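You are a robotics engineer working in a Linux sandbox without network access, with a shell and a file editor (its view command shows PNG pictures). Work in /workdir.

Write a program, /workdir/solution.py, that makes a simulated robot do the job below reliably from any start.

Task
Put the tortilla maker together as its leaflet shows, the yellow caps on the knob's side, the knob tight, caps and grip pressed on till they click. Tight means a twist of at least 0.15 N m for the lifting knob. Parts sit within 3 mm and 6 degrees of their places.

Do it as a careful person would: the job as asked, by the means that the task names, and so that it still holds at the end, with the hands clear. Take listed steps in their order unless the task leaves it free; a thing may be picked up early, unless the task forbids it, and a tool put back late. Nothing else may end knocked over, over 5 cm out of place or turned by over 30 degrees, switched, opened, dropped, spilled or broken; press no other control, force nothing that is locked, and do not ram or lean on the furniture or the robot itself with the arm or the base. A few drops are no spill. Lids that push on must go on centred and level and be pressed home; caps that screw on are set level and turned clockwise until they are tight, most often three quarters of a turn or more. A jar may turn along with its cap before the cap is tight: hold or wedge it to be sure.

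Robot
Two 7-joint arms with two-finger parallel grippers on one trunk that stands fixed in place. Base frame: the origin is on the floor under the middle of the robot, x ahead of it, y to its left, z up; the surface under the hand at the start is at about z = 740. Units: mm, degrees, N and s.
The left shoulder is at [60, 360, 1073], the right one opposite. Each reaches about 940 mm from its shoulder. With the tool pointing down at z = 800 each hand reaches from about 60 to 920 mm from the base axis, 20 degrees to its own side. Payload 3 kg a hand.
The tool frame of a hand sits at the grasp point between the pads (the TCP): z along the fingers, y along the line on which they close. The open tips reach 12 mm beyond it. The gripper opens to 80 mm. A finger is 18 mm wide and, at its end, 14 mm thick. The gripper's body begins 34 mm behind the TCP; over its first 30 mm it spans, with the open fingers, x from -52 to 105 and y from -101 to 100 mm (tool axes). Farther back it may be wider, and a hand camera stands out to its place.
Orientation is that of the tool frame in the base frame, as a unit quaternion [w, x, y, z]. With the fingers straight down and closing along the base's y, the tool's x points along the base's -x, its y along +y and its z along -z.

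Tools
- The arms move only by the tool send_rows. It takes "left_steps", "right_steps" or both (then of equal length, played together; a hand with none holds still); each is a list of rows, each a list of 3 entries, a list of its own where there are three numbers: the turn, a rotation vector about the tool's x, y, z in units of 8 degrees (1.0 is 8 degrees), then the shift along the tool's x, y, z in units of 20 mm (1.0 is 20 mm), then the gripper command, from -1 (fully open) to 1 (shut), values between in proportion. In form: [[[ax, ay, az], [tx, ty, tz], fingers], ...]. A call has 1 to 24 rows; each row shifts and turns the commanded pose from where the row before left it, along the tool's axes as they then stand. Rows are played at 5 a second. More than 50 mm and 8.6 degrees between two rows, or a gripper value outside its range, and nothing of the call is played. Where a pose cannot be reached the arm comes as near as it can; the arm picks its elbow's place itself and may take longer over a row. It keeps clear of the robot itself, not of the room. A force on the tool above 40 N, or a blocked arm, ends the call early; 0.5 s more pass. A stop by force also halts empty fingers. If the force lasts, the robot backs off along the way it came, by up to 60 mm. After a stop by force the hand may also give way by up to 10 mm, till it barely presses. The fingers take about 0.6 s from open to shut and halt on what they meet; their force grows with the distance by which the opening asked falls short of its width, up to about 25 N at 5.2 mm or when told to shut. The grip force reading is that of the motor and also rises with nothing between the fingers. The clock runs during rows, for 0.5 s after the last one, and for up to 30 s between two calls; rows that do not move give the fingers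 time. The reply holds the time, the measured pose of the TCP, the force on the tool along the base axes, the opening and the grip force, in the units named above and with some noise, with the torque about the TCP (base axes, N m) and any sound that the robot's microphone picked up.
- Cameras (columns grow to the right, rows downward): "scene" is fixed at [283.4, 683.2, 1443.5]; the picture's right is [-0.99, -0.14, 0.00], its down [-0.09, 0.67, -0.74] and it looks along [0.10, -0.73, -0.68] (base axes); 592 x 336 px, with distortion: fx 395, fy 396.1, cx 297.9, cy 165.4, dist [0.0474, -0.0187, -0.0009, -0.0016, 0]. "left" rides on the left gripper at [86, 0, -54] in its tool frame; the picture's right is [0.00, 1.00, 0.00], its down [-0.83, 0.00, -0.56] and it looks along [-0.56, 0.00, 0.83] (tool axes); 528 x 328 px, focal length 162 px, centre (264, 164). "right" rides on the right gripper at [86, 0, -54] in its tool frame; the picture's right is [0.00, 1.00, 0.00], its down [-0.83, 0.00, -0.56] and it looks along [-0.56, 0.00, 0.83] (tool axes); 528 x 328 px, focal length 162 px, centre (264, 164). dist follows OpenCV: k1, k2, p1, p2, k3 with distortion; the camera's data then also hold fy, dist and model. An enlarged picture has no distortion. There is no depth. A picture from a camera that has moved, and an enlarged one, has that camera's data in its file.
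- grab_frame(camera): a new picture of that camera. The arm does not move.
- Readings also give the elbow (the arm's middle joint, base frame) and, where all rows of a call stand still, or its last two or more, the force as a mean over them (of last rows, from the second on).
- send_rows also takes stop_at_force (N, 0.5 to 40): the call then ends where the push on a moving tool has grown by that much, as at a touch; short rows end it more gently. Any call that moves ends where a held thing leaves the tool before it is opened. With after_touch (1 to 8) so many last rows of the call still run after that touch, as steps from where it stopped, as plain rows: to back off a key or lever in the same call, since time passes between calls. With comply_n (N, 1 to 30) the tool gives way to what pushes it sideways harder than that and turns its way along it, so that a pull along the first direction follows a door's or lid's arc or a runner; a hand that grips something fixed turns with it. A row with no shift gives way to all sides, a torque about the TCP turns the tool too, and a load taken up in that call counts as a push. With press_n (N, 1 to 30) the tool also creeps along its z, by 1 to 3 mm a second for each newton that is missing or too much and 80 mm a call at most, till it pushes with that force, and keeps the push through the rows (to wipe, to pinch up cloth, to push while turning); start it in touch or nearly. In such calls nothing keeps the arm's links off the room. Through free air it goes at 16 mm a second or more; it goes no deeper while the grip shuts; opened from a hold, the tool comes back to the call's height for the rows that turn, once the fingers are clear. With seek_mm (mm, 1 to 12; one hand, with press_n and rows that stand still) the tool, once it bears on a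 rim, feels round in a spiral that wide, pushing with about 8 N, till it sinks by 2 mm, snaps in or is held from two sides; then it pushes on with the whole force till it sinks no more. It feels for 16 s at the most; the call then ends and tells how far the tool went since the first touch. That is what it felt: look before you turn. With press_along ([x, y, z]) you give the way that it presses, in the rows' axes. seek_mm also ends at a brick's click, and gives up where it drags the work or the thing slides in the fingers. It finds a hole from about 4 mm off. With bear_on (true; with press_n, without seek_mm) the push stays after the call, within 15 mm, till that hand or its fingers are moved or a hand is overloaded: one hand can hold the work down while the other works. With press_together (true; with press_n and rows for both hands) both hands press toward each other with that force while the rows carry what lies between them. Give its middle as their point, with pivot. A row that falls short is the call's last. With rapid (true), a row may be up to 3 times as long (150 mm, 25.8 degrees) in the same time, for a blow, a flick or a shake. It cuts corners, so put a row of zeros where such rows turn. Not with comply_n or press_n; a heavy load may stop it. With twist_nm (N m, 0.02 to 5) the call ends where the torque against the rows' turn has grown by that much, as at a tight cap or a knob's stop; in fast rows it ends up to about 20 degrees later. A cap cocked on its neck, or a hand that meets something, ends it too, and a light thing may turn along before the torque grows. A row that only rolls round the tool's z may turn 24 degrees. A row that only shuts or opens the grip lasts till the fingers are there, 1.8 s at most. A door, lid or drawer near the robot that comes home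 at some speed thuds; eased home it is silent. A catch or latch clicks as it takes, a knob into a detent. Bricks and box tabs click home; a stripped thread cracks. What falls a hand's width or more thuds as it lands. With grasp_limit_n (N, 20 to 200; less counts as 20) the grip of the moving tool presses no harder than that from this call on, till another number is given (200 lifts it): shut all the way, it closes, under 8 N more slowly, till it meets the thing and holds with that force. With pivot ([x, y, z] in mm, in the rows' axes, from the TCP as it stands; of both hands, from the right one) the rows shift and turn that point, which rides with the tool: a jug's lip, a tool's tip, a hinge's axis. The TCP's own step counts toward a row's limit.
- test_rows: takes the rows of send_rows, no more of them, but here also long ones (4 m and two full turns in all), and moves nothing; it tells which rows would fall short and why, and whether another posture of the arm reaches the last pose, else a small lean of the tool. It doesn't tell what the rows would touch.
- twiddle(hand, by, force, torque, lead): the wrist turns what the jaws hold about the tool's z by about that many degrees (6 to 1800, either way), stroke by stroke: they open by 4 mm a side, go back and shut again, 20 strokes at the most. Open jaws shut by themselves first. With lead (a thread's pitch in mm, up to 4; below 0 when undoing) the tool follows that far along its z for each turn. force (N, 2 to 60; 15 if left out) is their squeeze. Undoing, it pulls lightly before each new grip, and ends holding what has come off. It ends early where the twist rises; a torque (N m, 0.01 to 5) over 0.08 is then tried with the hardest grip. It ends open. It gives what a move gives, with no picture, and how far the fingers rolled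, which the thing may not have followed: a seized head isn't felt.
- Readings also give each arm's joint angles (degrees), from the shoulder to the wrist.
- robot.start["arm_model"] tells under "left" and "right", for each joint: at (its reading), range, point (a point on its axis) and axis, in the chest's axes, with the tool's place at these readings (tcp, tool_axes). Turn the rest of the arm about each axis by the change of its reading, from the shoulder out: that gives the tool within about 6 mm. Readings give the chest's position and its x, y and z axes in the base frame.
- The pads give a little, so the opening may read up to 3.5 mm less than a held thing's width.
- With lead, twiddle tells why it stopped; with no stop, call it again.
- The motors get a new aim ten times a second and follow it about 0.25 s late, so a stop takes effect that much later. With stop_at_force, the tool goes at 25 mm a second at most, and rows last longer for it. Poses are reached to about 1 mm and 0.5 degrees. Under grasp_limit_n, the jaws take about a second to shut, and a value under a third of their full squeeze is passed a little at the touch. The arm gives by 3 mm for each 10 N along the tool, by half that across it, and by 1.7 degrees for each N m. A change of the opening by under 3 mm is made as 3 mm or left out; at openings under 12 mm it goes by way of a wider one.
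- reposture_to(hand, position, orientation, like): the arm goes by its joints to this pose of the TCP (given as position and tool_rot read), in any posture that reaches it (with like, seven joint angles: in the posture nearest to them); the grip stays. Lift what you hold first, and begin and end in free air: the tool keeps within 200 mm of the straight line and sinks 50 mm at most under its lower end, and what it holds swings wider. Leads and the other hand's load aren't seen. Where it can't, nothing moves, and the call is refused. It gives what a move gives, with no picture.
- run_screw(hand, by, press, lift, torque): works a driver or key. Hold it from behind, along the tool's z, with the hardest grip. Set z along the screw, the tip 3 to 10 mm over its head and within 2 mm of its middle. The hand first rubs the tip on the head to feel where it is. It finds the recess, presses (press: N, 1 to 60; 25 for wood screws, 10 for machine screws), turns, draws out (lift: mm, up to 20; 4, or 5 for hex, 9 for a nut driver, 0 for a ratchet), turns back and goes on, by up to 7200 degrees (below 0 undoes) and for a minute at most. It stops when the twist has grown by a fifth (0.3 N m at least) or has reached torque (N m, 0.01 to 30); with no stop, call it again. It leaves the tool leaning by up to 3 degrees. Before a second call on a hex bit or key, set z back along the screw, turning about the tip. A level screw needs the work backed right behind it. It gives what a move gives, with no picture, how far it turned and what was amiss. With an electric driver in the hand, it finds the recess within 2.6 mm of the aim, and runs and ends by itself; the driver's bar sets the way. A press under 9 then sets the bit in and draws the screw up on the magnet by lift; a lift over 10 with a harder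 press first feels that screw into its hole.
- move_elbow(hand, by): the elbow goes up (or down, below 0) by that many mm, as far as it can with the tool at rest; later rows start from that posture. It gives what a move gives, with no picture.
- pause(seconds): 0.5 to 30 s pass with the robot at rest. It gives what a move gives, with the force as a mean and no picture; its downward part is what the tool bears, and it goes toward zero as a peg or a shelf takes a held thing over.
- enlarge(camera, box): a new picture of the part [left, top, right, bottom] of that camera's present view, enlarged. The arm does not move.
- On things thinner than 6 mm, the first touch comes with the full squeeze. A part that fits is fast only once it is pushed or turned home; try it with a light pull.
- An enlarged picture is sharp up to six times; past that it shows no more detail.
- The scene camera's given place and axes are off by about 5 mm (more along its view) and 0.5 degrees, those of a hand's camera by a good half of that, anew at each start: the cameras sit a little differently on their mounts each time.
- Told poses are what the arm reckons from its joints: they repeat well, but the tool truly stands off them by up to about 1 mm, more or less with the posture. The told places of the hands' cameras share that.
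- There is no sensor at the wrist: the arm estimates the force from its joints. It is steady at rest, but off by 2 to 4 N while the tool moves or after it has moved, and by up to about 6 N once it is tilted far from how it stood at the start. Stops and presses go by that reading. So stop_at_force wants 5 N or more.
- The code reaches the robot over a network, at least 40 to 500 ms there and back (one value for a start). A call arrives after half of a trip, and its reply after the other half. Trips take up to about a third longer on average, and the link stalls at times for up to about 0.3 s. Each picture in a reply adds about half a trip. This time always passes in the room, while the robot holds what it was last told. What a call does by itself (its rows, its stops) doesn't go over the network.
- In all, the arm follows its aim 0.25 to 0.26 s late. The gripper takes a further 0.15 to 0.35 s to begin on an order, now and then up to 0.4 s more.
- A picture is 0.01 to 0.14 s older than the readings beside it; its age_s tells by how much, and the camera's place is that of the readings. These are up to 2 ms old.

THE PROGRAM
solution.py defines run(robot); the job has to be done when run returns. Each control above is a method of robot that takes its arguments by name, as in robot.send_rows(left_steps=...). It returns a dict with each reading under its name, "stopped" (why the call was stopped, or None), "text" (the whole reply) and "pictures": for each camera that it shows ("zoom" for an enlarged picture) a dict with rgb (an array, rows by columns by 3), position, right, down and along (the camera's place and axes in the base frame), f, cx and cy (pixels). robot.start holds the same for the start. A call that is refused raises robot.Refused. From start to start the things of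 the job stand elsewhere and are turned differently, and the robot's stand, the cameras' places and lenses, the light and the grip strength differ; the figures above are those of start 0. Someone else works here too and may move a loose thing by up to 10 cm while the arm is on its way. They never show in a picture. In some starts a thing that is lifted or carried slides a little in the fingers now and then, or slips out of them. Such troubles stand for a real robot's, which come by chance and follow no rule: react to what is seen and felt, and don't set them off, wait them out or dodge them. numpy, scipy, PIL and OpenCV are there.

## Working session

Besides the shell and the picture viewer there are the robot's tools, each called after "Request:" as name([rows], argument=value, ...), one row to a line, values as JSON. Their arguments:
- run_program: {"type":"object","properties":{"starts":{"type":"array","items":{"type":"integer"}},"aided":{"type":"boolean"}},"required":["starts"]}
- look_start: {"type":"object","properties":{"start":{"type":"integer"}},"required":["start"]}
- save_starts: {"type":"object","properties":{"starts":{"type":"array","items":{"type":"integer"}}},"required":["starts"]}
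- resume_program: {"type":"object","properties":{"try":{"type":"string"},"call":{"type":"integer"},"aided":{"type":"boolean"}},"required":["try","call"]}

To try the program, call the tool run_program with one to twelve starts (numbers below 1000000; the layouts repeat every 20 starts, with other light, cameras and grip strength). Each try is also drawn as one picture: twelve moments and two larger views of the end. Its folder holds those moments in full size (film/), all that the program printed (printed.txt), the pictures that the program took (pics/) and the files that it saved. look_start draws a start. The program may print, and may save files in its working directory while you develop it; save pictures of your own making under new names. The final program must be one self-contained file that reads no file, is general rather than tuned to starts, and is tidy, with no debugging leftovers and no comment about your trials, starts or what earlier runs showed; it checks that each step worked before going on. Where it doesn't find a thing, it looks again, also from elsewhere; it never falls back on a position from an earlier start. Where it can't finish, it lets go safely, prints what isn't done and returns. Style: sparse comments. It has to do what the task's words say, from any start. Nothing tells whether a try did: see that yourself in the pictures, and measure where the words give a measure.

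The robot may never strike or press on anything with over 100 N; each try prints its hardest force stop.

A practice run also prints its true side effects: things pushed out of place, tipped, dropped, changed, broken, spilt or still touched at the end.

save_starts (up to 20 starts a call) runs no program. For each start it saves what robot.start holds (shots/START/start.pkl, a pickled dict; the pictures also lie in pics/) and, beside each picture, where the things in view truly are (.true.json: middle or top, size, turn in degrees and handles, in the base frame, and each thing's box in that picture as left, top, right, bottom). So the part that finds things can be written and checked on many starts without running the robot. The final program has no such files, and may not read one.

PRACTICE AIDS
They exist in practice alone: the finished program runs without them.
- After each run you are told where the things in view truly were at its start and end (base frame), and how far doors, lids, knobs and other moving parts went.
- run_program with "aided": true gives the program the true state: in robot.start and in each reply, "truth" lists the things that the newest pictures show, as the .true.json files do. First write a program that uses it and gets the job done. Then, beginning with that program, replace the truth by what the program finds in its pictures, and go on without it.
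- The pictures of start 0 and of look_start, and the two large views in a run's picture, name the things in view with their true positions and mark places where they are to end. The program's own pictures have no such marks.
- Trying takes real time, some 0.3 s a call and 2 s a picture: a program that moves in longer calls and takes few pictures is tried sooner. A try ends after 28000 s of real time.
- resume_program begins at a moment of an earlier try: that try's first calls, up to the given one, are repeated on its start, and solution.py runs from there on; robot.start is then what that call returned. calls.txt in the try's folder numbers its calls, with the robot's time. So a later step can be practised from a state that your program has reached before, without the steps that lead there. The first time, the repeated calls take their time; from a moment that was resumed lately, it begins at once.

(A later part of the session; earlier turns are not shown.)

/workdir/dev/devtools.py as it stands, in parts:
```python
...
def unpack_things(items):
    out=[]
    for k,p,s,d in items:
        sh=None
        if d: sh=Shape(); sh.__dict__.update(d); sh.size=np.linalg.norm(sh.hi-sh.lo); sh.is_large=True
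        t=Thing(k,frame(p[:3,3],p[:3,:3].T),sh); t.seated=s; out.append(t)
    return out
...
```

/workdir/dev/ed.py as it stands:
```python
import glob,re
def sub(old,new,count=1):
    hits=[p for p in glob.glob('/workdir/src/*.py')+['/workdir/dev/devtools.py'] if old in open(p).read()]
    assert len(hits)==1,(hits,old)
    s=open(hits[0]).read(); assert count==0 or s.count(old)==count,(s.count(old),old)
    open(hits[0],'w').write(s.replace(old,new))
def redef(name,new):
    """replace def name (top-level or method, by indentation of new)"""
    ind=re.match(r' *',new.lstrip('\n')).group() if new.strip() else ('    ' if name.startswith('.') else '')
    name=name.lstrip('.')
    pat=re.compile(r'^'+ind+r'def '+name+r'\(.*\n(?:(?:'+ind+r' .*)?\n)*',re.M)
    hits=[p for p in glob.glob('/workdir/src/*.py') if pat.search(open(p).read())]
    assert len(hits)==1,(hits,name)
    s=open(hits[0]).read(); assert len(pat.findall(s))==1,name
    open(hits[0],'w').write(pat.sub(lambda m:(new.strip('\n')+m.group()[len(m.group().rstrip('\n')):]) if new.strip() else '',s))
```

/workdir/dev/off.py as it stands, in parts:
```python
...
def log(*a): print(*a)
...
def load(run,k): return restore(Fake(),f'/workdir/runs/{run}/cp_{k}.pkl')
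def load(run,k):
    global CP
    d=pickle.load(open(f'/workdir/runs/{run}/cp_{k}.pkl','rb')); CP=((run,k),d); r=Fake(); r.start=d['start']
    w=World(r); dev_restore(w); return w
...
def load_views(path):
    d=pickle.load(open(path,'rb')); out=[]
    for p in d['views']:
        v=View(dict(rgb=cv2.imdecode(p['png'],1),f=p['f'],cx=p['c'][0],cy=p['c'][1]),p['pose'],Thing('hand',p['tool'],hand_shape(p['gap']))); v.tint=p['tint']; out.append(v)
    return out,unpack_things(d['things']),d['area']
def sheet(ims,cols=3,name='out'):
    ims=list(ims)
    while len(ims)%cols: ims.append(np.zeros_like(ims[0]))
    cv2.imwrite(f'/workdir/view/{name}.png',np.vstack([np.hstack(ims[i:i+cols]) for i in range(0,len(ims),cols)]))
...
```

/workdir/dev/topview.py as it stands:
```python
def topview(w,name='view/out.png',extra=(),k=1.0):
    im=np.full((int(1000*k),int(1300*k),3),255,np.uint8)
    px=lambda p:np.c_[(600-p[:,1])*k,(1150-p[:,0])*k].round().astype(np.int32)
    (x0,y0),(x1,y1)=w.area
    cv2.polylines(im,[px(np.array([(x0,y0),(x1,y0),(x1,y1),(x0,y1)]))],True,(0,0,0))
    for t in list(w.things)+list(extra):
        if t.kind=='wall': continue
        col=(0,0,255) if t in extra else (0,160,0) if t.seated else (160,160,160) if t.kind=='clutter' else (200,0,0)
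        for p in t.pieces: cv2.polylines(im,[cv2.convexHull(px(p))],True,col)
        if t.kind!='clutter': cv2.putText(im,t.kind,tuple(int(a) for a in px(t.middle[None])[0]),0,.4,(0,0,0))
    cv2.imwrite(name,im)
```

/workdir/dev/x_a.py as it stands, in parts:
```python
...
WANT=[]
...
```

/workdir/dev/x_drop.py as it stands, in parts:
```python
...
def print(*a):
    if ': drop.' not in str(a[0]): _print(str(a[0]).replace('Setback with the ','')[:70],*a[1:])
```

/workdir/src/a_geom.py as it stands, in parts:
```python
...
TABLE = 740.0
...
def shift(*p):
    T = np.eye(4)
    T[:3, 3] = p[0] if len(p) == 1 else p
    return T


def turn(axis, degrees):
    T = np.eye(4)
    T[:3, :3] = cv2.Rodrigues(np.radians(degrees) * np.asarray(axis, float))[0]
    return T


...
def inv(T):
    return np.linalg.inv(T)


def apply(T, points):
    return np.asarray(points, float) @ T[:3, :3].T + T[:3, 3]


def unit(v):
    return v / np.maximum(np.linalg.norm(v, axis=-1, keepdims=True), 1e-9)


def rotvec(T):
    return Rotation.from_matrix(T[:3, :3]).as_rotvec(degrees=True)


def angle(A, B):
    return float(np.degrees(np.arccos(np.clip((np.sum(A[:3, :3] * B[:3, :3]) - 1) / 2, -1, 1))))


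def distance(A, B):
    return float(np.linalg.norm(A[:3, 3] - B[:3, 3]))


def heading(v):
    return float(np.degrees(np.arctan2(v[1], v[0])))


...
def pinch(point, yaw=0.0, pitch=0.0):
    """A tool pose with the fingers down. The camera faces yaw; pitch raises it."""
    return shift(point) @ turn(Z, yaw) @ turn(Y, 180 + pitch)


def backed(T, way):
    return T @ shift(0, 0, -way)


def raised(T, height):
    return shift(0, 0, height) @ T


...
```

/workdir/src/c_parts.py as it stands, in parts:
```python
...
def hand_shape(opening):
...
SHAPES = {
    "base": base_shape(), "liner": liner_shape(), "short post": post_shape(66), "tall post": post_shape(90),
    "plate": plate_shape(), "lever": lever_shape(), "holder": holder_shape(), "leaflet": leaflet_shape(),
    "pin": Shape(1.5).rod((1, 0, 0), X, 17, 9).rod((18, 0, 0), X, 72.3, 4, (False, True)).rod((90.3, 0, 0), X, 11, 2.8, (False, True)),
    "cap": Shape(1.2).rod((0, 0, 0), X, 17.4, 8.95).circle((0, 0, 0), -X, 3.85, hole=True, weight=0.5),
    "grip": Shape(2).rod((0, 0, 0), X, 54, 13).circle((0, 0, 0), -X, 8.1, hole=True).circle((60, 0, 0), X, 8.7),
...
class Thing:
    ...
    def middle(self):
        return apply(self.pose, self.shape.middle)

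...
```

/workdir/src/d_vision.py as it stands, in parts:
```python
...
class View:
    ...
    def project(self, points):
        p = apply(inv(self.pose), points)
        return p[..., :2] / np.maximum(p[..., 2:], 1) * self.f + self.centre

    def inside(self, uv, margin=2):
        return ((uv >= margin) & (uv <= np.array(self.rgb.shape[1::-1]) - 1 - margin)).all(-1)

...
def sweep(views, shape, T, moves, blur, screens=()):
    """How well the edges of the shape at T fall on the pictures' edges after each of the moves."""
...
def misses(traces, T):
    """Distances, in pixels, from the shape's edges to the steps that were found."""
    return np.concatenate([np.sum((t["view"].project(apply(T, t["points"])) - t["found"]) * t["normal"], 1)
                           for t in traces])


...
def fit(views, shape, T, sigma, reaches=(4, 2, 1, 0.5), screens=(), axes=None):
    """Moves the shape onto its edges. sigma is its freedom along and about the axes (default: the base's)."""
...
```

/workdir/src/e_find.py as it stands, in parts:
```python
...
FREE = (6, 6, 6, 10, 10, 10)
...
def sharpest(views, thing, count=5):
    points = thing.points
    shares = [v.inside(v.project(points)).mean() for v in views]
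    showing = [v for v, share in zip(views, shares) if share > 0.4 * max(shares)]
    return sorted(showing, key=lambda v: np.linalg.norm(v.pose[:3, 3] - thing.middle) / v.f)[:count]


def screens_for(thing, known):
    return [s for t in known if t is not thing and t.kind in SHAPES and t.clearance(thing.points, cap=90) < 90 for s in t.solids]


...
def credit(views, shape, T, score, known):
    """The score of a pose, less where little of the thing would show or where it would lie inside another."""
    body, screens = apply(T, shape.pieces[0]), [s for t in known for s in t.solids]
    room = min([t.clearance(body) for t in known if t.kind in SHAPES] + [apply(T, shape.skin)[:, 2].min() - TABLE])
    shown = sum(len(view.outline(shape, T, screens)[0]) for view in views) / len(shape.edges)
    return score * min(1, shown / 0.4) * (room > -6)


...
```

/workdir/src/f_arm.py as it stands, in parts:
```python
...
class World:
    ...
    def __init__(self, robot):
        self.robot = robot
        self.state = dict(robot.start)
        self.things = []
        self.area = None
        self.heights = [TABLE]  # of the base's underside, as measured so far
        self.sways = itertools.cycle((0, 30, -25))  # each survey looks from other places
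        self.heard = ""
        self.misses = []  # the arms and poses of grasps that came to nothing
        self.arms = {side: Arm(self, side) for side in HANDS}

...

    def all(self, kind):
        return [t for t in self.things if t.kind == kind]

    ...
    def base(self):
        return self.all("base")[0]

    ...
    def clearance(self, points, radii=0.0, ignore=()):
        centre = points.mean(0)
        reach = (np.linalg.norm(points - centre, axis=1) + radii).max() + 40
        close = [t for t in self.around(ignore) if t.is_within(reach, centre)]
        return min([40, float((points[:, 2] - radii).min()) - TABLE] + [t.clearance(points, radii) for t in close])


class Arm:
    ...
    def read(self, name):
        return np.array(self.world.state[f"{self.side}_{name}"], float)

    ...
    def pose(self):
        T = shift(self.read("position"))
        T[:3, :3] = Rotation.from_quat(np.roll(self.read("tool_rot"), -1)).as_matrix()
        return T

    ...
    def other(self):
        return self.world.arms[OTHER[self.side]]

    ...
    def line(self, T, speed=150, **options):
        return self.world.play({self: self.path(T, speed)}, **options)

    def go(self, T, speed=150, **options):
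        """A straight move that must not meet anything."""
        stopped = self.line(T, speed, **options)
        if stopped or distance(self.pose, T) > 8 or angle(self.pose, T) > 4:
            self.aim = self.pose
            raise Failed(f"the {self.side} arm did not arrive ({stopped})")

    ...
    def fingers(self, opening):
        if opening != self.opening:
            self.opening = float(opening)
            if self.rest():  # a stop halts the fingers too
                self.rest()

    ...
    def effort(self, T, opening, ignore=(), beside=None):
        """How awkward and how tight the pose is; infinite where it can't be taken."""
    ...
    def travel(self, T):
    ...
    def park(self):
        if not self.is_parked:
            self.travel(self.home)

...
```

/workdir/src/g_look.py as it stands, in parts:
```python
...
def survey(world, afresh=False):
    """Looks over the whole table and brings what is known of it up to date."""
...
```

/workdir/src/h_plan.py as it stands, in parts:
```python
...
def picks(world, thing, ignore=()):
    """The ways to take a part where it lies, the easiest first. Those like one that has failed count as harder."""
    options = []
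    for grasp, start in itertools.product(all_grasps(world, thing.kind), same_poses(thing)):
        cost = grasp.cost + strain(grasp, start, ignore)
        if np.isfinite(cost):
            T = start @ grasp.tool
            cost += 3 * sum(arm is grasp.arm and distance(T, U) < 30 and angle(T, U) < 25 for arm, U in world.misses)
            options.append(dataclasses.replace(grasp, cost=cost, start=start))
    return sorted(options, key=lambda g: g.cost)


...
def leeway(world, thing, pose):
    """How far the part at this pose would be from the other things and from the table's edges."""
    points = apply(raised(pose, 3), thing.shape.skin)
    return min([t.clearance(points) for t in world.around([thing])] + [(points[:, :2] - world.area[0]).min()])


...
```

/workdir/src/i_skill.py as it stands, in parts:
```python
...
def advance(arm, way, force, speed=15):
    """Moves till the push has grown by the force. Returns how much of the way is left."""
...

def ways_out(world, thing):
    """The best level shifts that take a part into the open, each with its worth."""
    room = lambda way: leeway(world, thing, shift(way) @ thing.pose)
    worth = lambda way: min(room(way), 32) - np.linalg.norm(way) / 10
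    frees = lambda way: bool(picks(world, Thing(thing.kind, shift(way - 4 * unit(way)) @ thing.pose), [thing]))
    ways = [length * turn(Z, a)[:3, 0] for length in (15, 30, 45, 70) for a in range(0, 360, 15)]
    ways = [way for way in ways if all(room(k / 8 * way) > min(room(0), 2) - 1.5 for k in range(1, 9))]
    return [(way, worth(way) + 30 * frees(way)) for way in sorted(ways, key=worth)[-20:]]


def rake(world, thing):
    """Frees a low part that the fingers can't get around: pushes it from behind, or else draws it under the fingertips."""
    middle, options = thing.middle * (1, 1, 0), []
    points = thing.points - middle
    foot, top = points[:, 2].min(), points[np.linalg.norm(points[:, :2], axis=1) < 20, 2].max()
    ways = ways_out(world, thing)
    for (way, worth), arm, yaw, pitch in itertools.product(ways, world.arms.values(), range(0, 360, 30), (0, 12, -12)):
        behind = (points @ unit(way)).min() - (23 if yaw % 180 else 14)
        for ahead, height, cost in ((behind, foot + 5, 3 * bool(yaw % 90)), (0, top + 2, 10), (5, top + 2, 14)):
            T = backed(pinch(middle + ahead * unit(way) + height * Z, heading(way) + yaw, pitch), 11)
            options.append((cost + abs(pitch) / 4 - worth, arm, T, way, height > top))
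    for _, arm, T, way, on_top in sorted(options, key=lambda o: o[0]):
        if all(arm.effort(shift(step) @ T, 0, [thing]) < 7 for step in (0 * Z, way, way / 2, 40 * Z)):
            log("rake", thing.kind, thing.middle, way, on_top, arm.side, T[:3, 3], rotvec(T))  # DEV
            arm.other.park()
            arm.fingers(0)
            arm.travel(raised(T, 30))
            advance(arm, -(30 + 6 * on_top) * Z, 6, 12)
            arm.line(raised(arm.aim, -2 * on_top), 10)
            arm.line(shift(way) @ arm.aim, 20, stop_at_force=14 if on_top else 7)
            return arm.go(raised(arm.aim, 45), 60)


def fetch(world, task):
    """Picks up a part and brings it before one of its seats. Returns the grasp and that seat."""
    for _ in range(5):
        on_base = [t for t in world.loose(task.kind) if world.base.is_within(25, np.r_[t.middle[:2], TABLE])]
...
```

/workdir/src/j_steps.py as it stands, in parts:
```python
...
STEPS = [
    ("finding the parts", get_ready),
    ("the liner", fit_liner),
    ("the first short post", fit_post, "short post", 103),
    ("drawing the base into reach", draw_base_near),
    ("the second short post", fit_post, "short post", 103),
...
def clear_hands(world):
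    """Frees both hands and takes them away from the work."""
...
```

```bash
cd /workdir && for r in 050_start233 050_start238; do grep -n "FAILED\|rake\|advance\|found" runs/$r/log.txt | grep -A40 -m1 -B6 "rake" | head -16 | cut -c1-200; done; cat > /tmp/t3.py <<'E'
exec(open('dev/off.py').read())
ims=[]
for run,k,p in (('050_start233','f790',(736,-103,755)),('050_start238','f1254',(808,-27,755))):
    f=sorted(glob.glob(f'runs/{run}/views_*.pkl'),key=lambda f:int(f.split('_')[-1][:-4]))[-1]
    views,things,area=load_views(f)
    t=Thing('short post',shift(p)@shift(0,0,-33))
    vs=[v for v in views if v.inside(v.project(np.array(p,float)),30)]
    for v in sorted(vs,key=lambda v: np.linalg.norm(v.pose[:3,3]-p))[:4]:
        u=v.project(np.array(p,float)); M=np.array([[2.2,0,200-2.2*u[0]],[0,2.2,170-2.2*u[1]]])
        ims.append(cv2.warpAffine(v.rgb[:,:,::-1].copy(),M,(400,340)))
sheet(ims,4)
E
python3 /tmp/t3.py
```

```text
51:[269 352s r587] found ['short post'] short post [ 579.2  -152.59  796.12] 0.92
55:[276 394s r628] advance [  0.14   0.02 -25.  ] moved [ -0.2   0.2 -24.7] left 0.30 [ 2.4  1.  -2. ] False
60:[292 413s r659] advance [ -0.  -0. -23.] moved [  0.2  -0.1 -20.1] left 2.90 [1.  0.2 0.5] True
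67:[306 437s r686] advance [ -0.  -0. -25.] moved [  0.3  -0.4 -25.4] left -0.40 [0.8 2.5 1. ] False
70:[315 450s r707] FAILED Failed('drop') 
73:[370 508s r775] found ['short post'] short post [712.66 -94.78 758.47] 0.48
74:[370 508s r783] rake short post [712.66 -94.78 758.47] [25.98 15.    0.  ] True right [712.66 -94.78 790.16] [-46.59 173.87   0.  ]
76:[374 530s r797] advance [ -0.  -0. -36.] moved [  0.8   0.1 -26.2] left 9.80 [-0.5  0.  -2.4] True
77:[377 535s r802] FAILED Failed('no way to bring the short post to its place') 
91:[430 589s r867] found ['short post'] short post [733.36 -88.07 753.24] 0.90
92:[430 589s r882] rake short post [733.36 -88.07 754.5 ] [ -0. -15.   0.] False left [733.36 -34.3  755.5 ] [  0. 180.  -0.]
93:[433 609s r894] advance [ -0.  -0. -30.] moved [  0.2   0.3 -29.5] left 0.50 [ 0.5 -0.1  1.4] False
94:[436 613s r897] FAILED Failed('no way to bring the short post to its place') 
108:[489 666s r953] found ['short post'] short post [732.05 -89.28 755.  ] 0.88
109:[489 666s r974] rake short post [732.05 -89.28 754.5 ] [  3.88 -14.49   0.  ] False left [717.55 -35.15 755.5 ] [-23.49 178.46   0.  ]
110:[492 687s r988] advance [ -0.  -0. -30.] moved [  0.   -0.1 -29.4] left 0.60 [0.9 2.1 1.3] False
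233:[666 762s r1252] advance [ -0.  -0. -23.] moved [  0.1  -0.2 -19.7] left 3.30 [-0.1 -0.1  2.4] True
239:[680 786s r1286] advance [  0.  -0. -25.] moved [ -0.1   0.  -25.5] left -0.50 [ 2.2 -1.   2. ] False
242:[688 794s r1295] FAILED Failed('drop') 
245:[743 834s r1350] found ['tall post'] tall post [802.23 -16.62 755.  ] 0.88
249:[749 849s r1370] advance [ -0.  -0. -25.] moved [ -0.4  -0.3 -25.3] left -0.30 [-0.8 -0.9  0.8] False
253:[766 865s r1410] advance [ -0.  -0. -23.] moved [ -0.1  -0.3 -19.7] left 3.30 [-2.4  1.   6. ] False
256:[772 870s r1436] rake tall post [802.23 -16.62 754.5 ] [  7.5  -12.99   0.  ] False left [767.79  43.02 755.5 ] [173.87  46.59  -0.  ]
257:[777 887s r1448] advance [ -0.  -0. -30.] moved [  0.   -0.2 -31.1] left -1.10 [-0.4 -1.   1.5] False
258:[780 890s r1451] FAILED Failed('no way to bring the tall post to its place') 
272:[835 931s r1506] found ['tall post'] tall post [808.37 -27.05 753.26] 0.88
273:[835 931s r1519] rake tall post [808.37 -27.05 754.5 ] [ 0. 15.  0.] False right [806.08 -90.77 755.26] [179.01  -0.    18.82]
274:[838 953s r1533] advance [ -0.  -0. -30.] moved [ -0.4   0.2 -31.1] left -1.10 [ 1.4 -0.7  1.6] False
275:[841 957s r1535] FAILED Failed('no way to bring the tall post to its place') 
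289:[894 996s r1584] found ['tall post'] tall post [808.71 -27.09 753.03] 0.89
290:[894 996s r1595] rake tall post [808.71 -27.09 754.5 ] [ 0. 15.  0.] False right [806.42 -90.77 755.26] [179.01  -0.    18.82]
291:[897 1018s r1609] advance [ -0.  -0. -30.] moved [  0.1  -0.2 -30.9] left -0.90 [ 0.6 -0.6 -0.7] False
```

View /workdir/view/out.png

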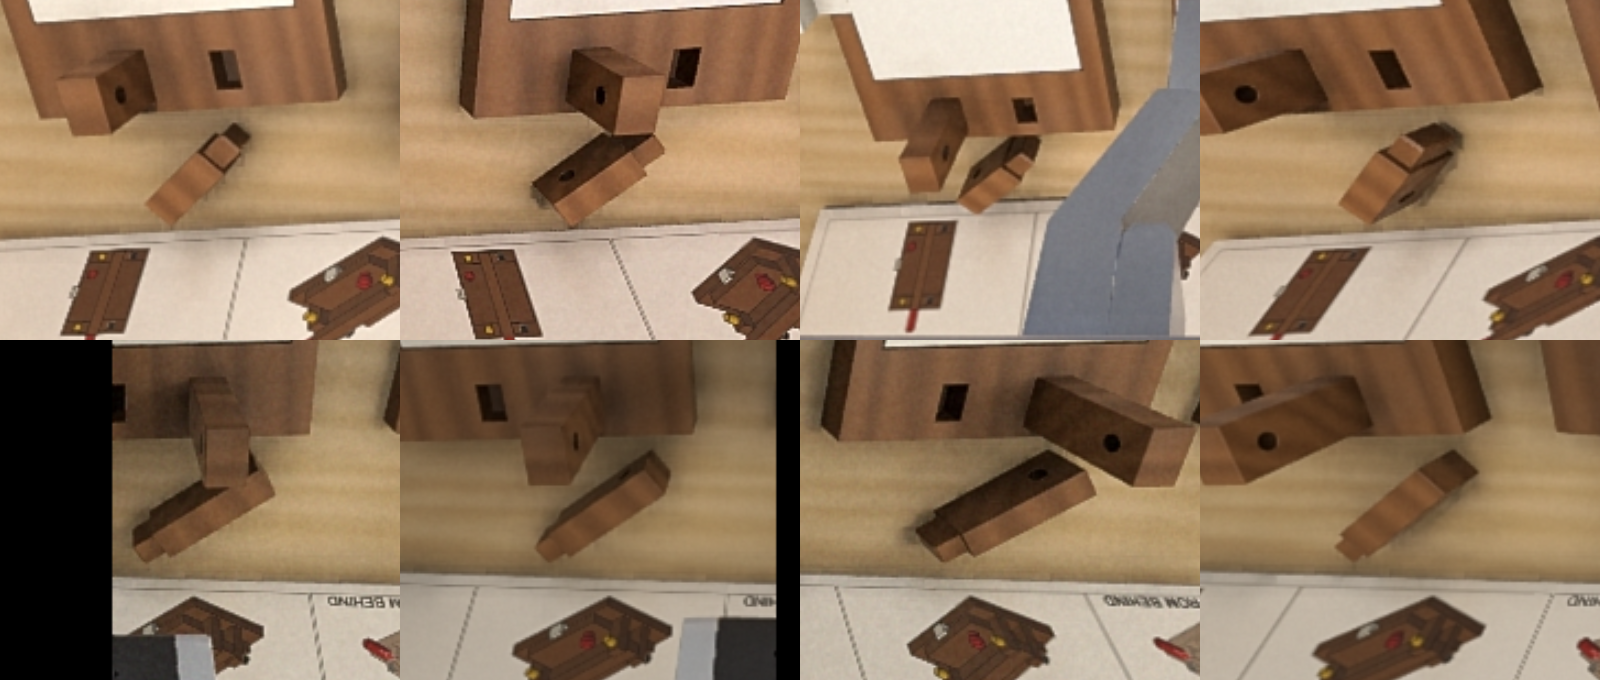

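```bash
cd /workdir && cat > /tmp/t4.py <<'E'
exec(open('dev/off.py').read())
for run,k in (('050_start233','f790'),('050_start238','f1254')):
    w=load(run,k)
    kind='short post' if '233' in run else 'tall post'
    c=[t for t in w.things if t.kind=='clutter' and len(t.shape.solids)==2 and t.shape.size<110]
    t=Thing(kind,c[0].pose); w.things[w.things.index(c[0])]=t
    print(t.middle, w.base.pose[:3,3], w.all('leaflet')[0].pose[:3,3])
    t0=time.time()
    for dy in range(-160,161,20):
        U=shift(0,dy,0)@t.pose
        print(dy, round(leeway(w,t,U)), len(picks(w,Thing(kind,U),[t])), [len(picks(w,Thing(kind,shift(t.middle+dy*Y)@turn(Z,a)@shift(-t.middle)@t.pose),[t])) for a in (-60,-30,30,60)] if dy%80==0 else '')
    print(time.time()-t0)
    pickle.dump(t.pose,open(f'/tmp/{run}.pkl','wb'))
E
python3 /tmp/t4.py
```

```text
[ 736.91 -102.73  754.5 ] [ 569.9  -108.51  739.49] [778.35 -44.83 745.  ]
-160 24 0 [63, 12, 30, 15]
-140 20 0 
-120 15 0 
-100 9 0 
-80 10 0 [0, 0, 11, 14]
-60 12 0 
-40 13 0 
-20 14 0 
0 13 0 [0, 0, 9, 3]
20 12 0 
40 11 0 
60 10 0 
80 8 0 [0, 0, 9, 12]
100 6 0 
120 -5 0 
140 -4 0 
160 -4 0 [0, 0, 0, 0]
9.460900783538818
[808.48 -27.02 754.5 ] [632.02 -55.99 738.54] [863.1  -74.68 745.  ]
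-160 16 20 [0, 0, 39, 45]
-140 15 12 
-120 16 4 
-100 16 4 
-80 17 5 [0, 0, 16, 7]
-60 17 0 
-40 18 0 
-20 18 0 
0 19 0 [0, 0, 3, 0]
20 19 0 
40 20 0 
60 19 7 
80 18 17 [0, 0, 0, 10]
100 16 15 
120 9 15 
140 -7 16 
160 -12 12 [0, 0, 9, 7]
10.445878505706787
```

```bash
cd /workdir && cat > /tmp/e.py <<'E'
from ed import *
redef('ways_out','''
def shoved(thing, point, way, steps=8):
    """The poses that a part on the table goes through while a point of it is moved along the way."""
    poses = [thing.pose]
    for at in np.linspace(point, point + way, steps, endpoint=False):
        lever = (at - apply(poses[-1], thing.shape.middle)) * (1, 1, 0)
        spin = np.cross(lever, way / steps)[2] / (lever @ lever + (thing.shape.size / 4) ** 2)
        poses.append(shift(at + way / steps) @ turn(Z, np.degrees(spin)) @ shift(-at) @ poses[-1])
    return poses


def ways_out(world, thing):
    """The level pushes that best open a part to the fingers, each as its worth, a point of the part and a way."""
    points, found = thing.points, []
    ends = [thing.middle + s * thing.shape.size / 3 * np.linalg.svd(points - thing.middle)[2][0] for s in (-1, 1)]
    for point, length, a in itertools.product([thing.middle] + ends * (thing.shape.size > 60), (15, 30, 45, 70), range(0, 360, 15)):
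        way = length * turn(Z, a)[:3, 0]
        poses = shoved(thing, point, way)
        rooms = [leeway(world, thing, T) for T in poses]
        if min(rooms) > min(rooms[0], 2) - 1.5 and abs(unit(point - thing.middle) @ unit(way)) < 0.6:
            found.append((min(rooms[-1], 32) - length / 10, point, way, Thing(thing.kind, poses[-2])))
    found = [(worth + 4 * min(len(picks(world, moved, [thing])), 10), point, way)
             for worth, point, way, moved in sorted(found, key=lambda f: f[0])[-80:]]
    return sorted(found, key=lambda f: f[0])[-25:]
''')
redef('rake','''
def rake(world, thing):
    """Frees a low part that the fingers can't get around: pushes it from behind, or else draws it under the fingertips."""
    points, options = thing.points - thing.middle * (1, 1, 0), []
    foot, top = points[:, 2].min(), points[np.linalg.norm(points[:, :2], axis=1) < 20, 2].max()
    ways = ways_out(world, thing)
    for (worth, point, way), arm, yaw, pitch in itertools.product(ways, world.arms.values(), range(0, 360, 30), (0, 12, -12)):
        touches = [(0, foot + 5, 3 * bool(yaw % 90))] + [(0, top + 2, 10), (5, top + 2, 14)] * np.allclose(point, thing.middle)
        for ahead, height, cost in touches:
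            T = backed(pinch(np.r_[point[:2], height] + ahead * unit(way), heading(way) + yaw, pitch), 11)
            options.append((cost + abs(pitch) / 4 + 12 * world.repeats(arm, T) - worth, arm, T, way, height > top))
    for _, arm, T, way, on_top in sorted(options, key=lambda o: o[0]):
        start = T
        while not on_top and thing.clearance(apply(start, hand_shape(0).skin)) < 2.5:
            start, way = shift(-2 * unit(way)) @ start, way + 2 * unit(way)
        if all(arm.effort(shift(step) @ start, 0, [thing]) < 7 for step in (0 * Z, way, way / 2, 40 * Z)):
            log("rake", thing.kind, thing.middle, way, on_top, arm.side, start[:3, 3], rotvec(T), _)  # DEV
            world.misses.append((arm, T))
            arm.other.park()
            arm.fingers(0)
            arm.travel(raised(start, 30))
            advance(arm, -(30 + 6 * on_top) * Z, 6, 12)
            arm.line(raised(arm.aim, -2 * on_top), 10)
            arm.line(shift(way) @ arm.aim, 20, stop_at_force=14 if on_top else 7)
            return arm.go(raised(arm.aim, 45), 60)
''')
sub('''            T = start @ grasp.tool
            cost += 3 * sum(arm is grasp.arm and distance(T, U) < 30 and angle(T, U) < 25 for arm, U in world.misses)
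''','''            cost += 3 * world.repeats(grasp.arm, start @ grasp.tool)
''')
sub('''    def all(self, kind):''','''    def repeats(self, arm, T):
        """How often this arm has been at about this pose in vain."""
        return sum(arm is other and distance(T, U) < 30 and angle(T, U) < 25 for other, U in self.misses)

    def all(self, kind):''')
sub("# the arms and poses of grasps that came to nothing","# the arms and poses of grasps and pushes that came to nothing")
E
PYTHONPATH=dev python3 /tmp/e.py; cat > /tmp/t4.py <<'E'
exec(open('dev/off.py').read())
for run,k in (('050_start233','f790'),('050_start238','f1254')):
    w=load(run,k)
    kind='short post' if '233' in run else 'tall post'
    c=[t for t in w.things if t.kind=='clutter' and len(t.shape.solids)==2 and t.shape.size<110]
    t=Thing(kind,c[0].pose); w.things[w.things.index(c[0])]=t
    t0=time.time()
    for x in ways_out(w,t)[-8:]: print(round(x[0]),x[1]-t.middle,x[2])
    print(time.time()-t0)
    try: rake(w,t)
    except AttributeError as e: pass
    print(time.time()-t0)
E
python3 /tmp/t4.py
```

```text
Traceback (most recent call last):
  File "/tmp/t4.py", line 8, in <module>
    for x in ways_out(w,t)[-8:]: print(round(x[0]),x[1]-t.middle,x[2])
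             ~~~~~~~~^^^^^
  File "/workdir/src/i_skill.py", line 195, in ways_out
    for point, length, a in itertools.product([thing.middle] + ends * (thing.shape.size > 60), (15, 30, 45, 70), range(0, 360, 15)):
                                                               ~~~~~^~~~~~~~~~~~~~~~~~~~~~~~~
TypeError: can't multiply sequence by non-int of type 'numpy.bool'
```

```bash
cd /workdir && cat > /tmp/e.py <<'E'
from ed import *
sub('''    points, found = thing.points, []
    ends = [thing.middle + s * thing.shape.size / 3 * np.linalg.svd(points - thing.middle)[2][0] for s in (-1, 1)]
    for point, length, a in itertools.product([thing.middle] + ends * (thing.shape.size > 60), (15, 30, 45, 70), range(0, 360, 15)):
        way = length * turn(Z, a)[:3, 0]
''','''    sizes, found = thing.shape.hi - thing.shape.lo, []
    spots = [0] if sizes.max() < 60 else [0, -sizes.max() / 3, sizes.max() / 3]
    for spot, length, a in itertools.product(spots, (15, 30, 45, 70), range(0, 360, 15)):
        point, way = thing.middle + spot * thing.pose[:3, sizes.argmax()], length * turn(Z, a)[:3, 0]
''')
E
PYTHONPATH=dev python3 /tmp/e.py; python3 /tmp/t4.py; cat src/a_geom.py | sed -n 1,100p | grep -n "def \|^[A-Z]"
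```

```text
21 [ 15.05 -16.05   0.  ] [ -7.76 -28.98   0.  ]
21 [-15.05  16.05   0.  ] [15.   25.98  0.  ]
22 [-15.05  16.05   0.  ] [ 7.76 28.98  0.  ]
24 [-15.05  16.05   0.  ] [11.65 43.47  0.  ]
24 [ 15.05 -16.05   0.  ] [-11.65 -43.47   0.  ]
24 [ 15.05 -16.05   0.  ] [-15.   -25.98   0.  ]
36 [ 15.05 -16.05   0.  ] [15.   25.98  0.  ]
44 [ 15.05 -16.05   0.  ] [ 7.76 28.98  0.  ]
21.836122751235962
rake short post [ 736.91 -102.73  754.5 ] [-13.72 -51.19   0.  ] False right [733.91 -50.57 755.26] [ -21.94 -166.65   -2.31] -15.743969584823901
46.4931218624115
28 [-17.48  24.38   0.  ] [21.21 21.21  0.  ]
29 [ 17.48 -24.38   0.  ] [-25.98 -15.     0.  ]
29 [ 17.48 -24.38   0.  ] [-21.21 -21.21   0.  ]
29 [ 17.48 -24.38   0.  ] [-15.   -25.98   0.  ]
29 [-17.48  24.38   0.  ] [15.   25.98  0.  ]
31 [ 17.48 -24.38   0.  ] [-30.   0.   0.]
34 [-17.48  24.38   0.  ] [10.61 10.61  0.  ]
48 [0. 0. 0.] [ 0. 70.  0.]
19.11207675933838
45.17463517189026
10:TABLE = 740.0
11:X, Y, Z = np.eye(3)
12:HANDS = ("left", "right")
13:SIDE = {"left": 1, "right": -1}
14:OTHER = {"left": "right", "right": "left"}
23:def shift(*p):
29:def turn(axis, degrees):
35:def frame(origin, axes):
41:def motion(v):
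48:def inv(T):
52:def apply(T, points):
56:def unit(v):
60:def rotvec(T):
64:def angle(A, B):
68:def distance(A, B):
72:def heading(v):
76:def lean(a, b):
80:def pinch(point, yaw=0.0, pitch=0.0):
85:def backed(T, way):
89:def raised(T, height):
93:def between(A, B, count):
```

```bash
cd /workdir && cat dev/x_b.py dev/want.txt; echo; cat dev/x_drop.py; sed -n '/def checkpoint/,$p' dev/devtools.py
```

```text
_cp=checkpoint
def checkpoint(world,name):
    _cp(world,name)
    if name==END: raise Halt()
WANT=eval(open('/workdir/dev/want.txt').read())
[('044_start146',4)]


import inspect as _ins
TRIES=9
_swing=Arm.swing; DROPPED={}; RNG=[None]; MISS=[0]; EARLY=[None]
def swing(self,T,q):
    w=self.world
    if RNG[0] is None:
        RNG[0]=np.random.default_rng(int(time.time()*1000)%2**31)
    rng=RNG[0]; stack=_ins.stack(0)
    if self.held and stack[1].function=='travel' and stack[2].function=='fetch' and q is stack[1].frame.f_locals['stops'][-1]:
        key=(self.held.kind,len(w.assembly))
        if DROPPED.get(key,0)<DROPS.get(self.held.kind,0):
            DROPPED[key]=DROPPED.get(key,0)+1
            now=self.read('joint angles'); d=distance(self.aim,T); f=1-min(1,rng.uniform(5,130)/max(d,1))
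            m=now+(q-now)*f; _swing(self,self.chain.forward(m)[0],m)
            thing,self.held=self.held,None; thing.pose=self.pose@self.hold
            log('DROP',thing.kind,apply(inv(w.base.pose),thing.middle))
            self.fingers(self.gap+10); self.rest(); self.fingers(0); self.aim=self.pose
            if min(t.clearance(thing.points) for t in w.assembly) > 0: w.forget(thing)
            raise Failed(f"drop")
    _swing(self,T,q)
Arm.swing=swing
_dump=dump_views
def dump_views(world,views):
    _dump(world,views)
    tr={}
    for t in SPY.truths[-32:]:
        for x in t or []: tr[str(x.get('name')),str(x.get('middle'))]=x
    pickle.dump(list(tr.values()),open(f'truth_{SPY.n}.pkl','wb'))
def failed(world,e,attempt):
    log('FAILED',repr(e)[:150],'' if str(e)=='drop' else '\n  '+traceback.format_exc().replace('\n','\n  '))
    checkpoint(world,f'f{SPY.n}')
    MISS[0]=MISS[0]+1 if 'nowhere' in str(e) else 0
    if MISS[0]>=3: raise Halt()
_print=print
def print(*a):
    if ': drop.' not in str(a[0]): _print(str(a[0]).replace('Setback with the ','')[:70],*a[1:])
def checkpoint(world,name):
    log('CHECKPOINT',name)
    pickle.dump(dict(things=pack_things(world.things),area=world.area,n=SPY.n,heights=world.heights,arms={h:dict(mount=a.mount,told_mount=a.told_mount,tint=a.tint,opening=a.opening,aim=a.aim) for h,a in world.arms.items()},
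        state={k:v for k,v in world.state.items() if k not in ('pictures','truth')},held={h:(world.things.index(a.held),a.hold,a.entry) for h,a in world.arms.items() if a.held in world.things},
        start={k:v for k,v in SPY.start.items()}),open(f'cp_{name}.pkl','wb'))
def find_cp(robot):
    """the newest checkpoint whose stored readings match this start"""
    import glob
    if robot.start.get('clock',0)<1: return None
    key=np.r_[robot.start['left_position'],robot.start['right_position']]
    best=None
    for run,k in WANT:
        f=f'/workdir/runs/{run}/cp_{k}.pkl'
        d=pickle.load(open(f,'rb'))
        e=np.abs(np.r_[d['arms']['left']['aim'][:3,3],d['arms']['right']['aim'][:3,3]]-key).max()
        if best is None or e<best[0]: best=(e,run,k)
    return best[1:]
class Halt(Exception): pass
SKIP=False
def failed(world,e,attempt):
    log('FAILED',repr(e)[:150],'\n  '+traceback.format_exc().replace('\n','\n  ')); print(SPY.n,str(e)[:60])
    checkpoint(world,f'f{SPY.n}')
    if STOP and not any(k in str(e) for k in ('moved','slipped','differently')): raise Halt()
def dev_robot(robot):
    global CP
    robot=Spy(robot); r=find_cp(robot); CP=None
    if r:
        d=pickle.load(open(f'/workdir/runs/{r[0]}/cp_{r[1]}.pkl','rb')); CP=(r,d)
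        robot.start={**d['start'],**{k:v for k,v in robot.start.items() if k not in ('pictures','arm_model')}}; robot.n=d['n']
    return robot
def dev_restore(w):
    if not CP: return list(STEPS)
    r,d=CP; w.things=unpack_things(d['things']); w.area=d['area']; w.heights=d.get('heights',[739.2])
    for h,a in w.arms.items(): a.__dict__.update(d['arms'][h]); a.aim=frame(a.aim[:3,3],a.aim[:3,:3].T)
    return list(STEPS[r[1]:])
```

```bash
cd /workdir && cat > /tmp/e.py <<'E'
from ed import *
sub("    for run,k in WANT:","    for run,k,*step in WANT:")
sub("best=(e,run,k)","best=(e,run,k,*step)")
sub("    return list(STEPS[r[1]:])","    return list(STEPS[r[1]:]) if len(r)==2 else [('resume',lambda w:(clear_hands(w),survey(w)))]+list(STEPS[r[2]:])")
E
PYTHONPATH=dev python3 /tmp/e.py; cat > dev/cases.py <<'E'
CASES=(('049_start222','lever',(671,-43,831)),('050_start236','lever',(660,-92,827)),('050_start237','lever',(423,-55,836)),('050_start239','lever',(500,-81,835)),('050_start232','plate',(707,-25,798)),('050_start234','plate',(577,-96,818)))
def last_views(run,k=-1):
    return load_views(sorted(glob.glob(f'runs/{run}/views_*.pkl'),key=lambda f:int(f.split('_')[-1][:-4]))[k])
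E
cat > /tmp/t3.py <<'E'
exec(open('dev/off.py').read()); exec(open('dev/cases.py').read())
ims=[]
for run,k,p in CASES:
    views,things,area=last_views(run)
    vs=[v for v in views if v.inside(v.project(np.array(p,float)),45)]
    print(len(vs))
    for v in sorted(vs,key=lambda v: np.linalg.norm(v.pose[:3,3]-p))[:4]:
        u=v.project(np.array(p,float)); M=np.array([[1.2,0,200-1.2*u[0]],[0,1.2,130-1.2*u[1]]])
        ims.append(cv2.warpAffine(v.rgb[:,:,::-1].copy(),M,(400,260)))
sheet(ims,4)
E
python3 /tmp/t3.py
```

```text
7
6
3
6
8
5
```

View /workdir/view/out.png

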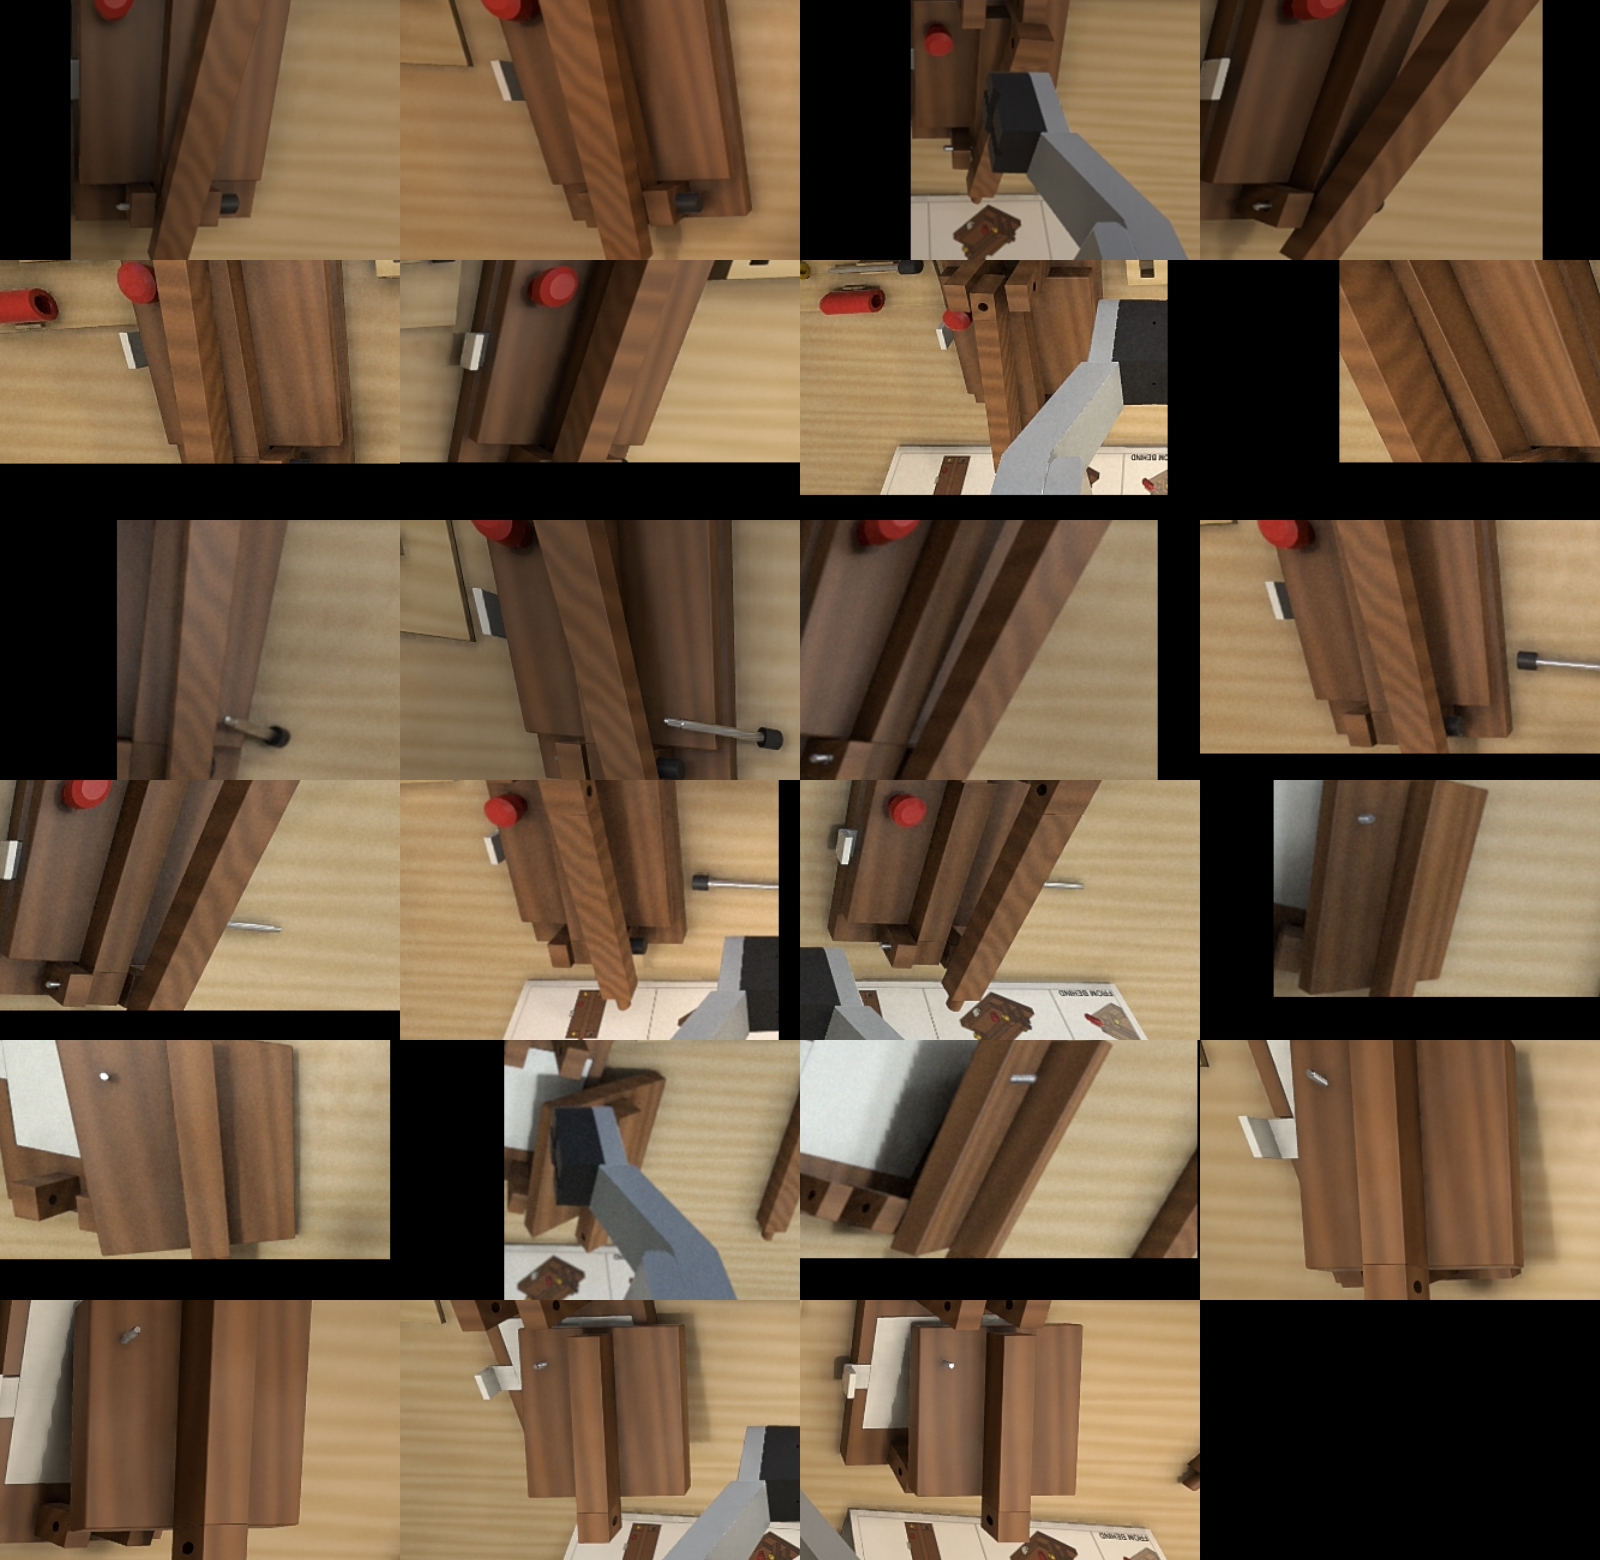

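```bash
cd /workdir && cat >> dev/cases.py <<'E'
def drop_pose(run,kind):
    for f in sorted(glob.glob(f'runs/{run}/cp_f*.pkl'),key=lambda f:-int(f.split('_f')[-1][:-4])):
        for t in unpack_things(pickle.load(open(f,'rb'))['things']):
            if t.kind=='clutter' and abs(t.shape.size-SHAPES[kind].size)<.5: return t.pose,f
E
cat > /tmp/new.py <<'E'
def motions(axes, v):
    moves = np.tile(np.eye(4), (len(v), 1, 1))
    moves[:, :3, :3], moves[:, :3, 3] = Rotation.from_rotvec(v[:, 3:], degrees=True).as_matrix(), v[:, :3]
    return axes @ moves @ inv(axes)

def search_below(views, kind, known, pose, seed=0, N=20000, keep=200):
    thing, rng = Thing(kind, pose), np.random.default_rng(seed)
    corner, tops = thing.middle[:2] - 300, np.full((600, 600), TABLE, np.float32)
    for points in sorted((p for t in known if t.kind in SHAPES and t.kind!='leaflet' for p in t.pieces), key=lambda p: p[:, 2].max()):
        cv2.fillConvexPoly(tops, cv2.convexHull((points[:, :2] - corner).astype(np.int32)), points[:, 2].max())
    tops = cv2.erode(tops, None, iterations=3)

    def lowered(moves):
        points = thing.points[::2] @ moves[:, :3, :3].transpose(0, 2, 1) + moves[:, None, :3, 3]
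        x, y = np.moveaxis((points[..., :2] - corner).astype(int).clip(0, 599), 2, 0)
        moves[:, 2, 3] += (tops[y, x] - points[..., 2]).max(1)
        return moves

    thing.pose = lowered(np.eye(4)[None])[0] @ pose
    views, screens, v = sharpest(views, thing, 6), screens_for(thing, known), np.zeros((1, 6))
    for blur, spread in ((3, 1), (2.5, 0.4), (2, 0.25), (1.5, 0.12), (1.2, 0.06)):
        v = rng.normal(rng.choice(v, N), spread * np.array([25, 25, 0, 10, 10, 10]))
        moves = lowered(motions(shift(thing.middle), v))
        score = sweep(views, thing.shape, thing.pose, moves, blur)
        best = np.argsort(-score)[:keep]
        v = v[best]
    results = [fit(views, thing.shape, move @ thing.pose, FREE, (4, 3, 2, 1.2), screens) for move in moves[best[::keep//10]]]
    thing.pose, s = max([(T, credit(views, thing.shape, T, score, known)) for T, score in results], key=lambda r: r[1])
    return thing, s, score.max()
E
cat > /tmp/t5.py <<'E'
exec(open('dev/off.py').read()); exec(open('dev/cases.py').read()); exec(open('/tmp/new.py').read())
for run,k,p in CASES:
    views,things,area=last_views(run)
    T,f=drop_pose(run,k); print(run,k,f[-10:],apply(T,SHAPES[k].middle),p,heading(T[:3,0]))
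    for seed in range(2):
        t0=time.time(); t,s,e=search_below(views,k,things,T,seed,8000,100)
        print('   ',t.middle,rotvec(t.pose@inv(T)),round(s,2),round(e,3),round(time.time()-t0))
E
python3 /tmp/t5.py
```

```text
049_start222 lever p_f837.pkl [651.02 -46.06 886.03] (671, -43, 831) -88.78634595622206
    [670.84 -42.51 829.29] [-1.28  8.32 -6.59] 0.94 0.529 17
    [670.84 -42.51 829.29] [-1.29  8.32 -6.59] 0.94 0.525 18
050_start236 lever _f1402.pkl [657.33 -69.19 885.09] (660, -92, 827) -91.41912020712061
    [663.27 -81.15 843.12] [-16.45  -0.81  -2.06] 0.46 0.343 17
    [663.3  -81.56 843.86] [-9.99  1.06 -0.26] 0.44 0.343 17
050_start237 lever _f1810.pkl [417.89 -55.7  886.64] (423, -55, 836) -94.09276074830923
    [422.61 -55.16 834.21] [0.3  6.85 3.25] 0.85 0.522 14
    [422.61 -55.16 834.21] [0.3  6.85 3.25] 0.85 0.521 14
050_start239 lever _f1344.pkl [500.4  -80.89 874.64] (500, -81, 835) -91.16763560800105
    [500.35 -80.83 834.55] [ 0.17  6.56 -0.59] 0.94 0.571 16
    [500.35 -80.83 834.55] [ 0.17  6.56 -0.59] 0.94 0.574 14
050_start232 plate p_f723.pkl [691.27 -62.19 870.98] (707, -25, 798) -99.61518900953736
    [707.76 -25.43 795.98] [-27.74   3.3    4.62] 0.83 0.506 17
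    [707.74 -25.43 795.98] [-27.73   3.3    4.62] 0.83 0.511 18
050_start234 plate _f1138.pkl [582.44 -94.41 889.04] (577, -96, 818) -89.34769846694721
    [576.76 -95.81 816.79] [  0.15 -18.78   0.35] 0.89 0.571 17
    [576.78 -95.81 816.79] [  0.15 -18.77   0.35] 0.89 0.565 17
```

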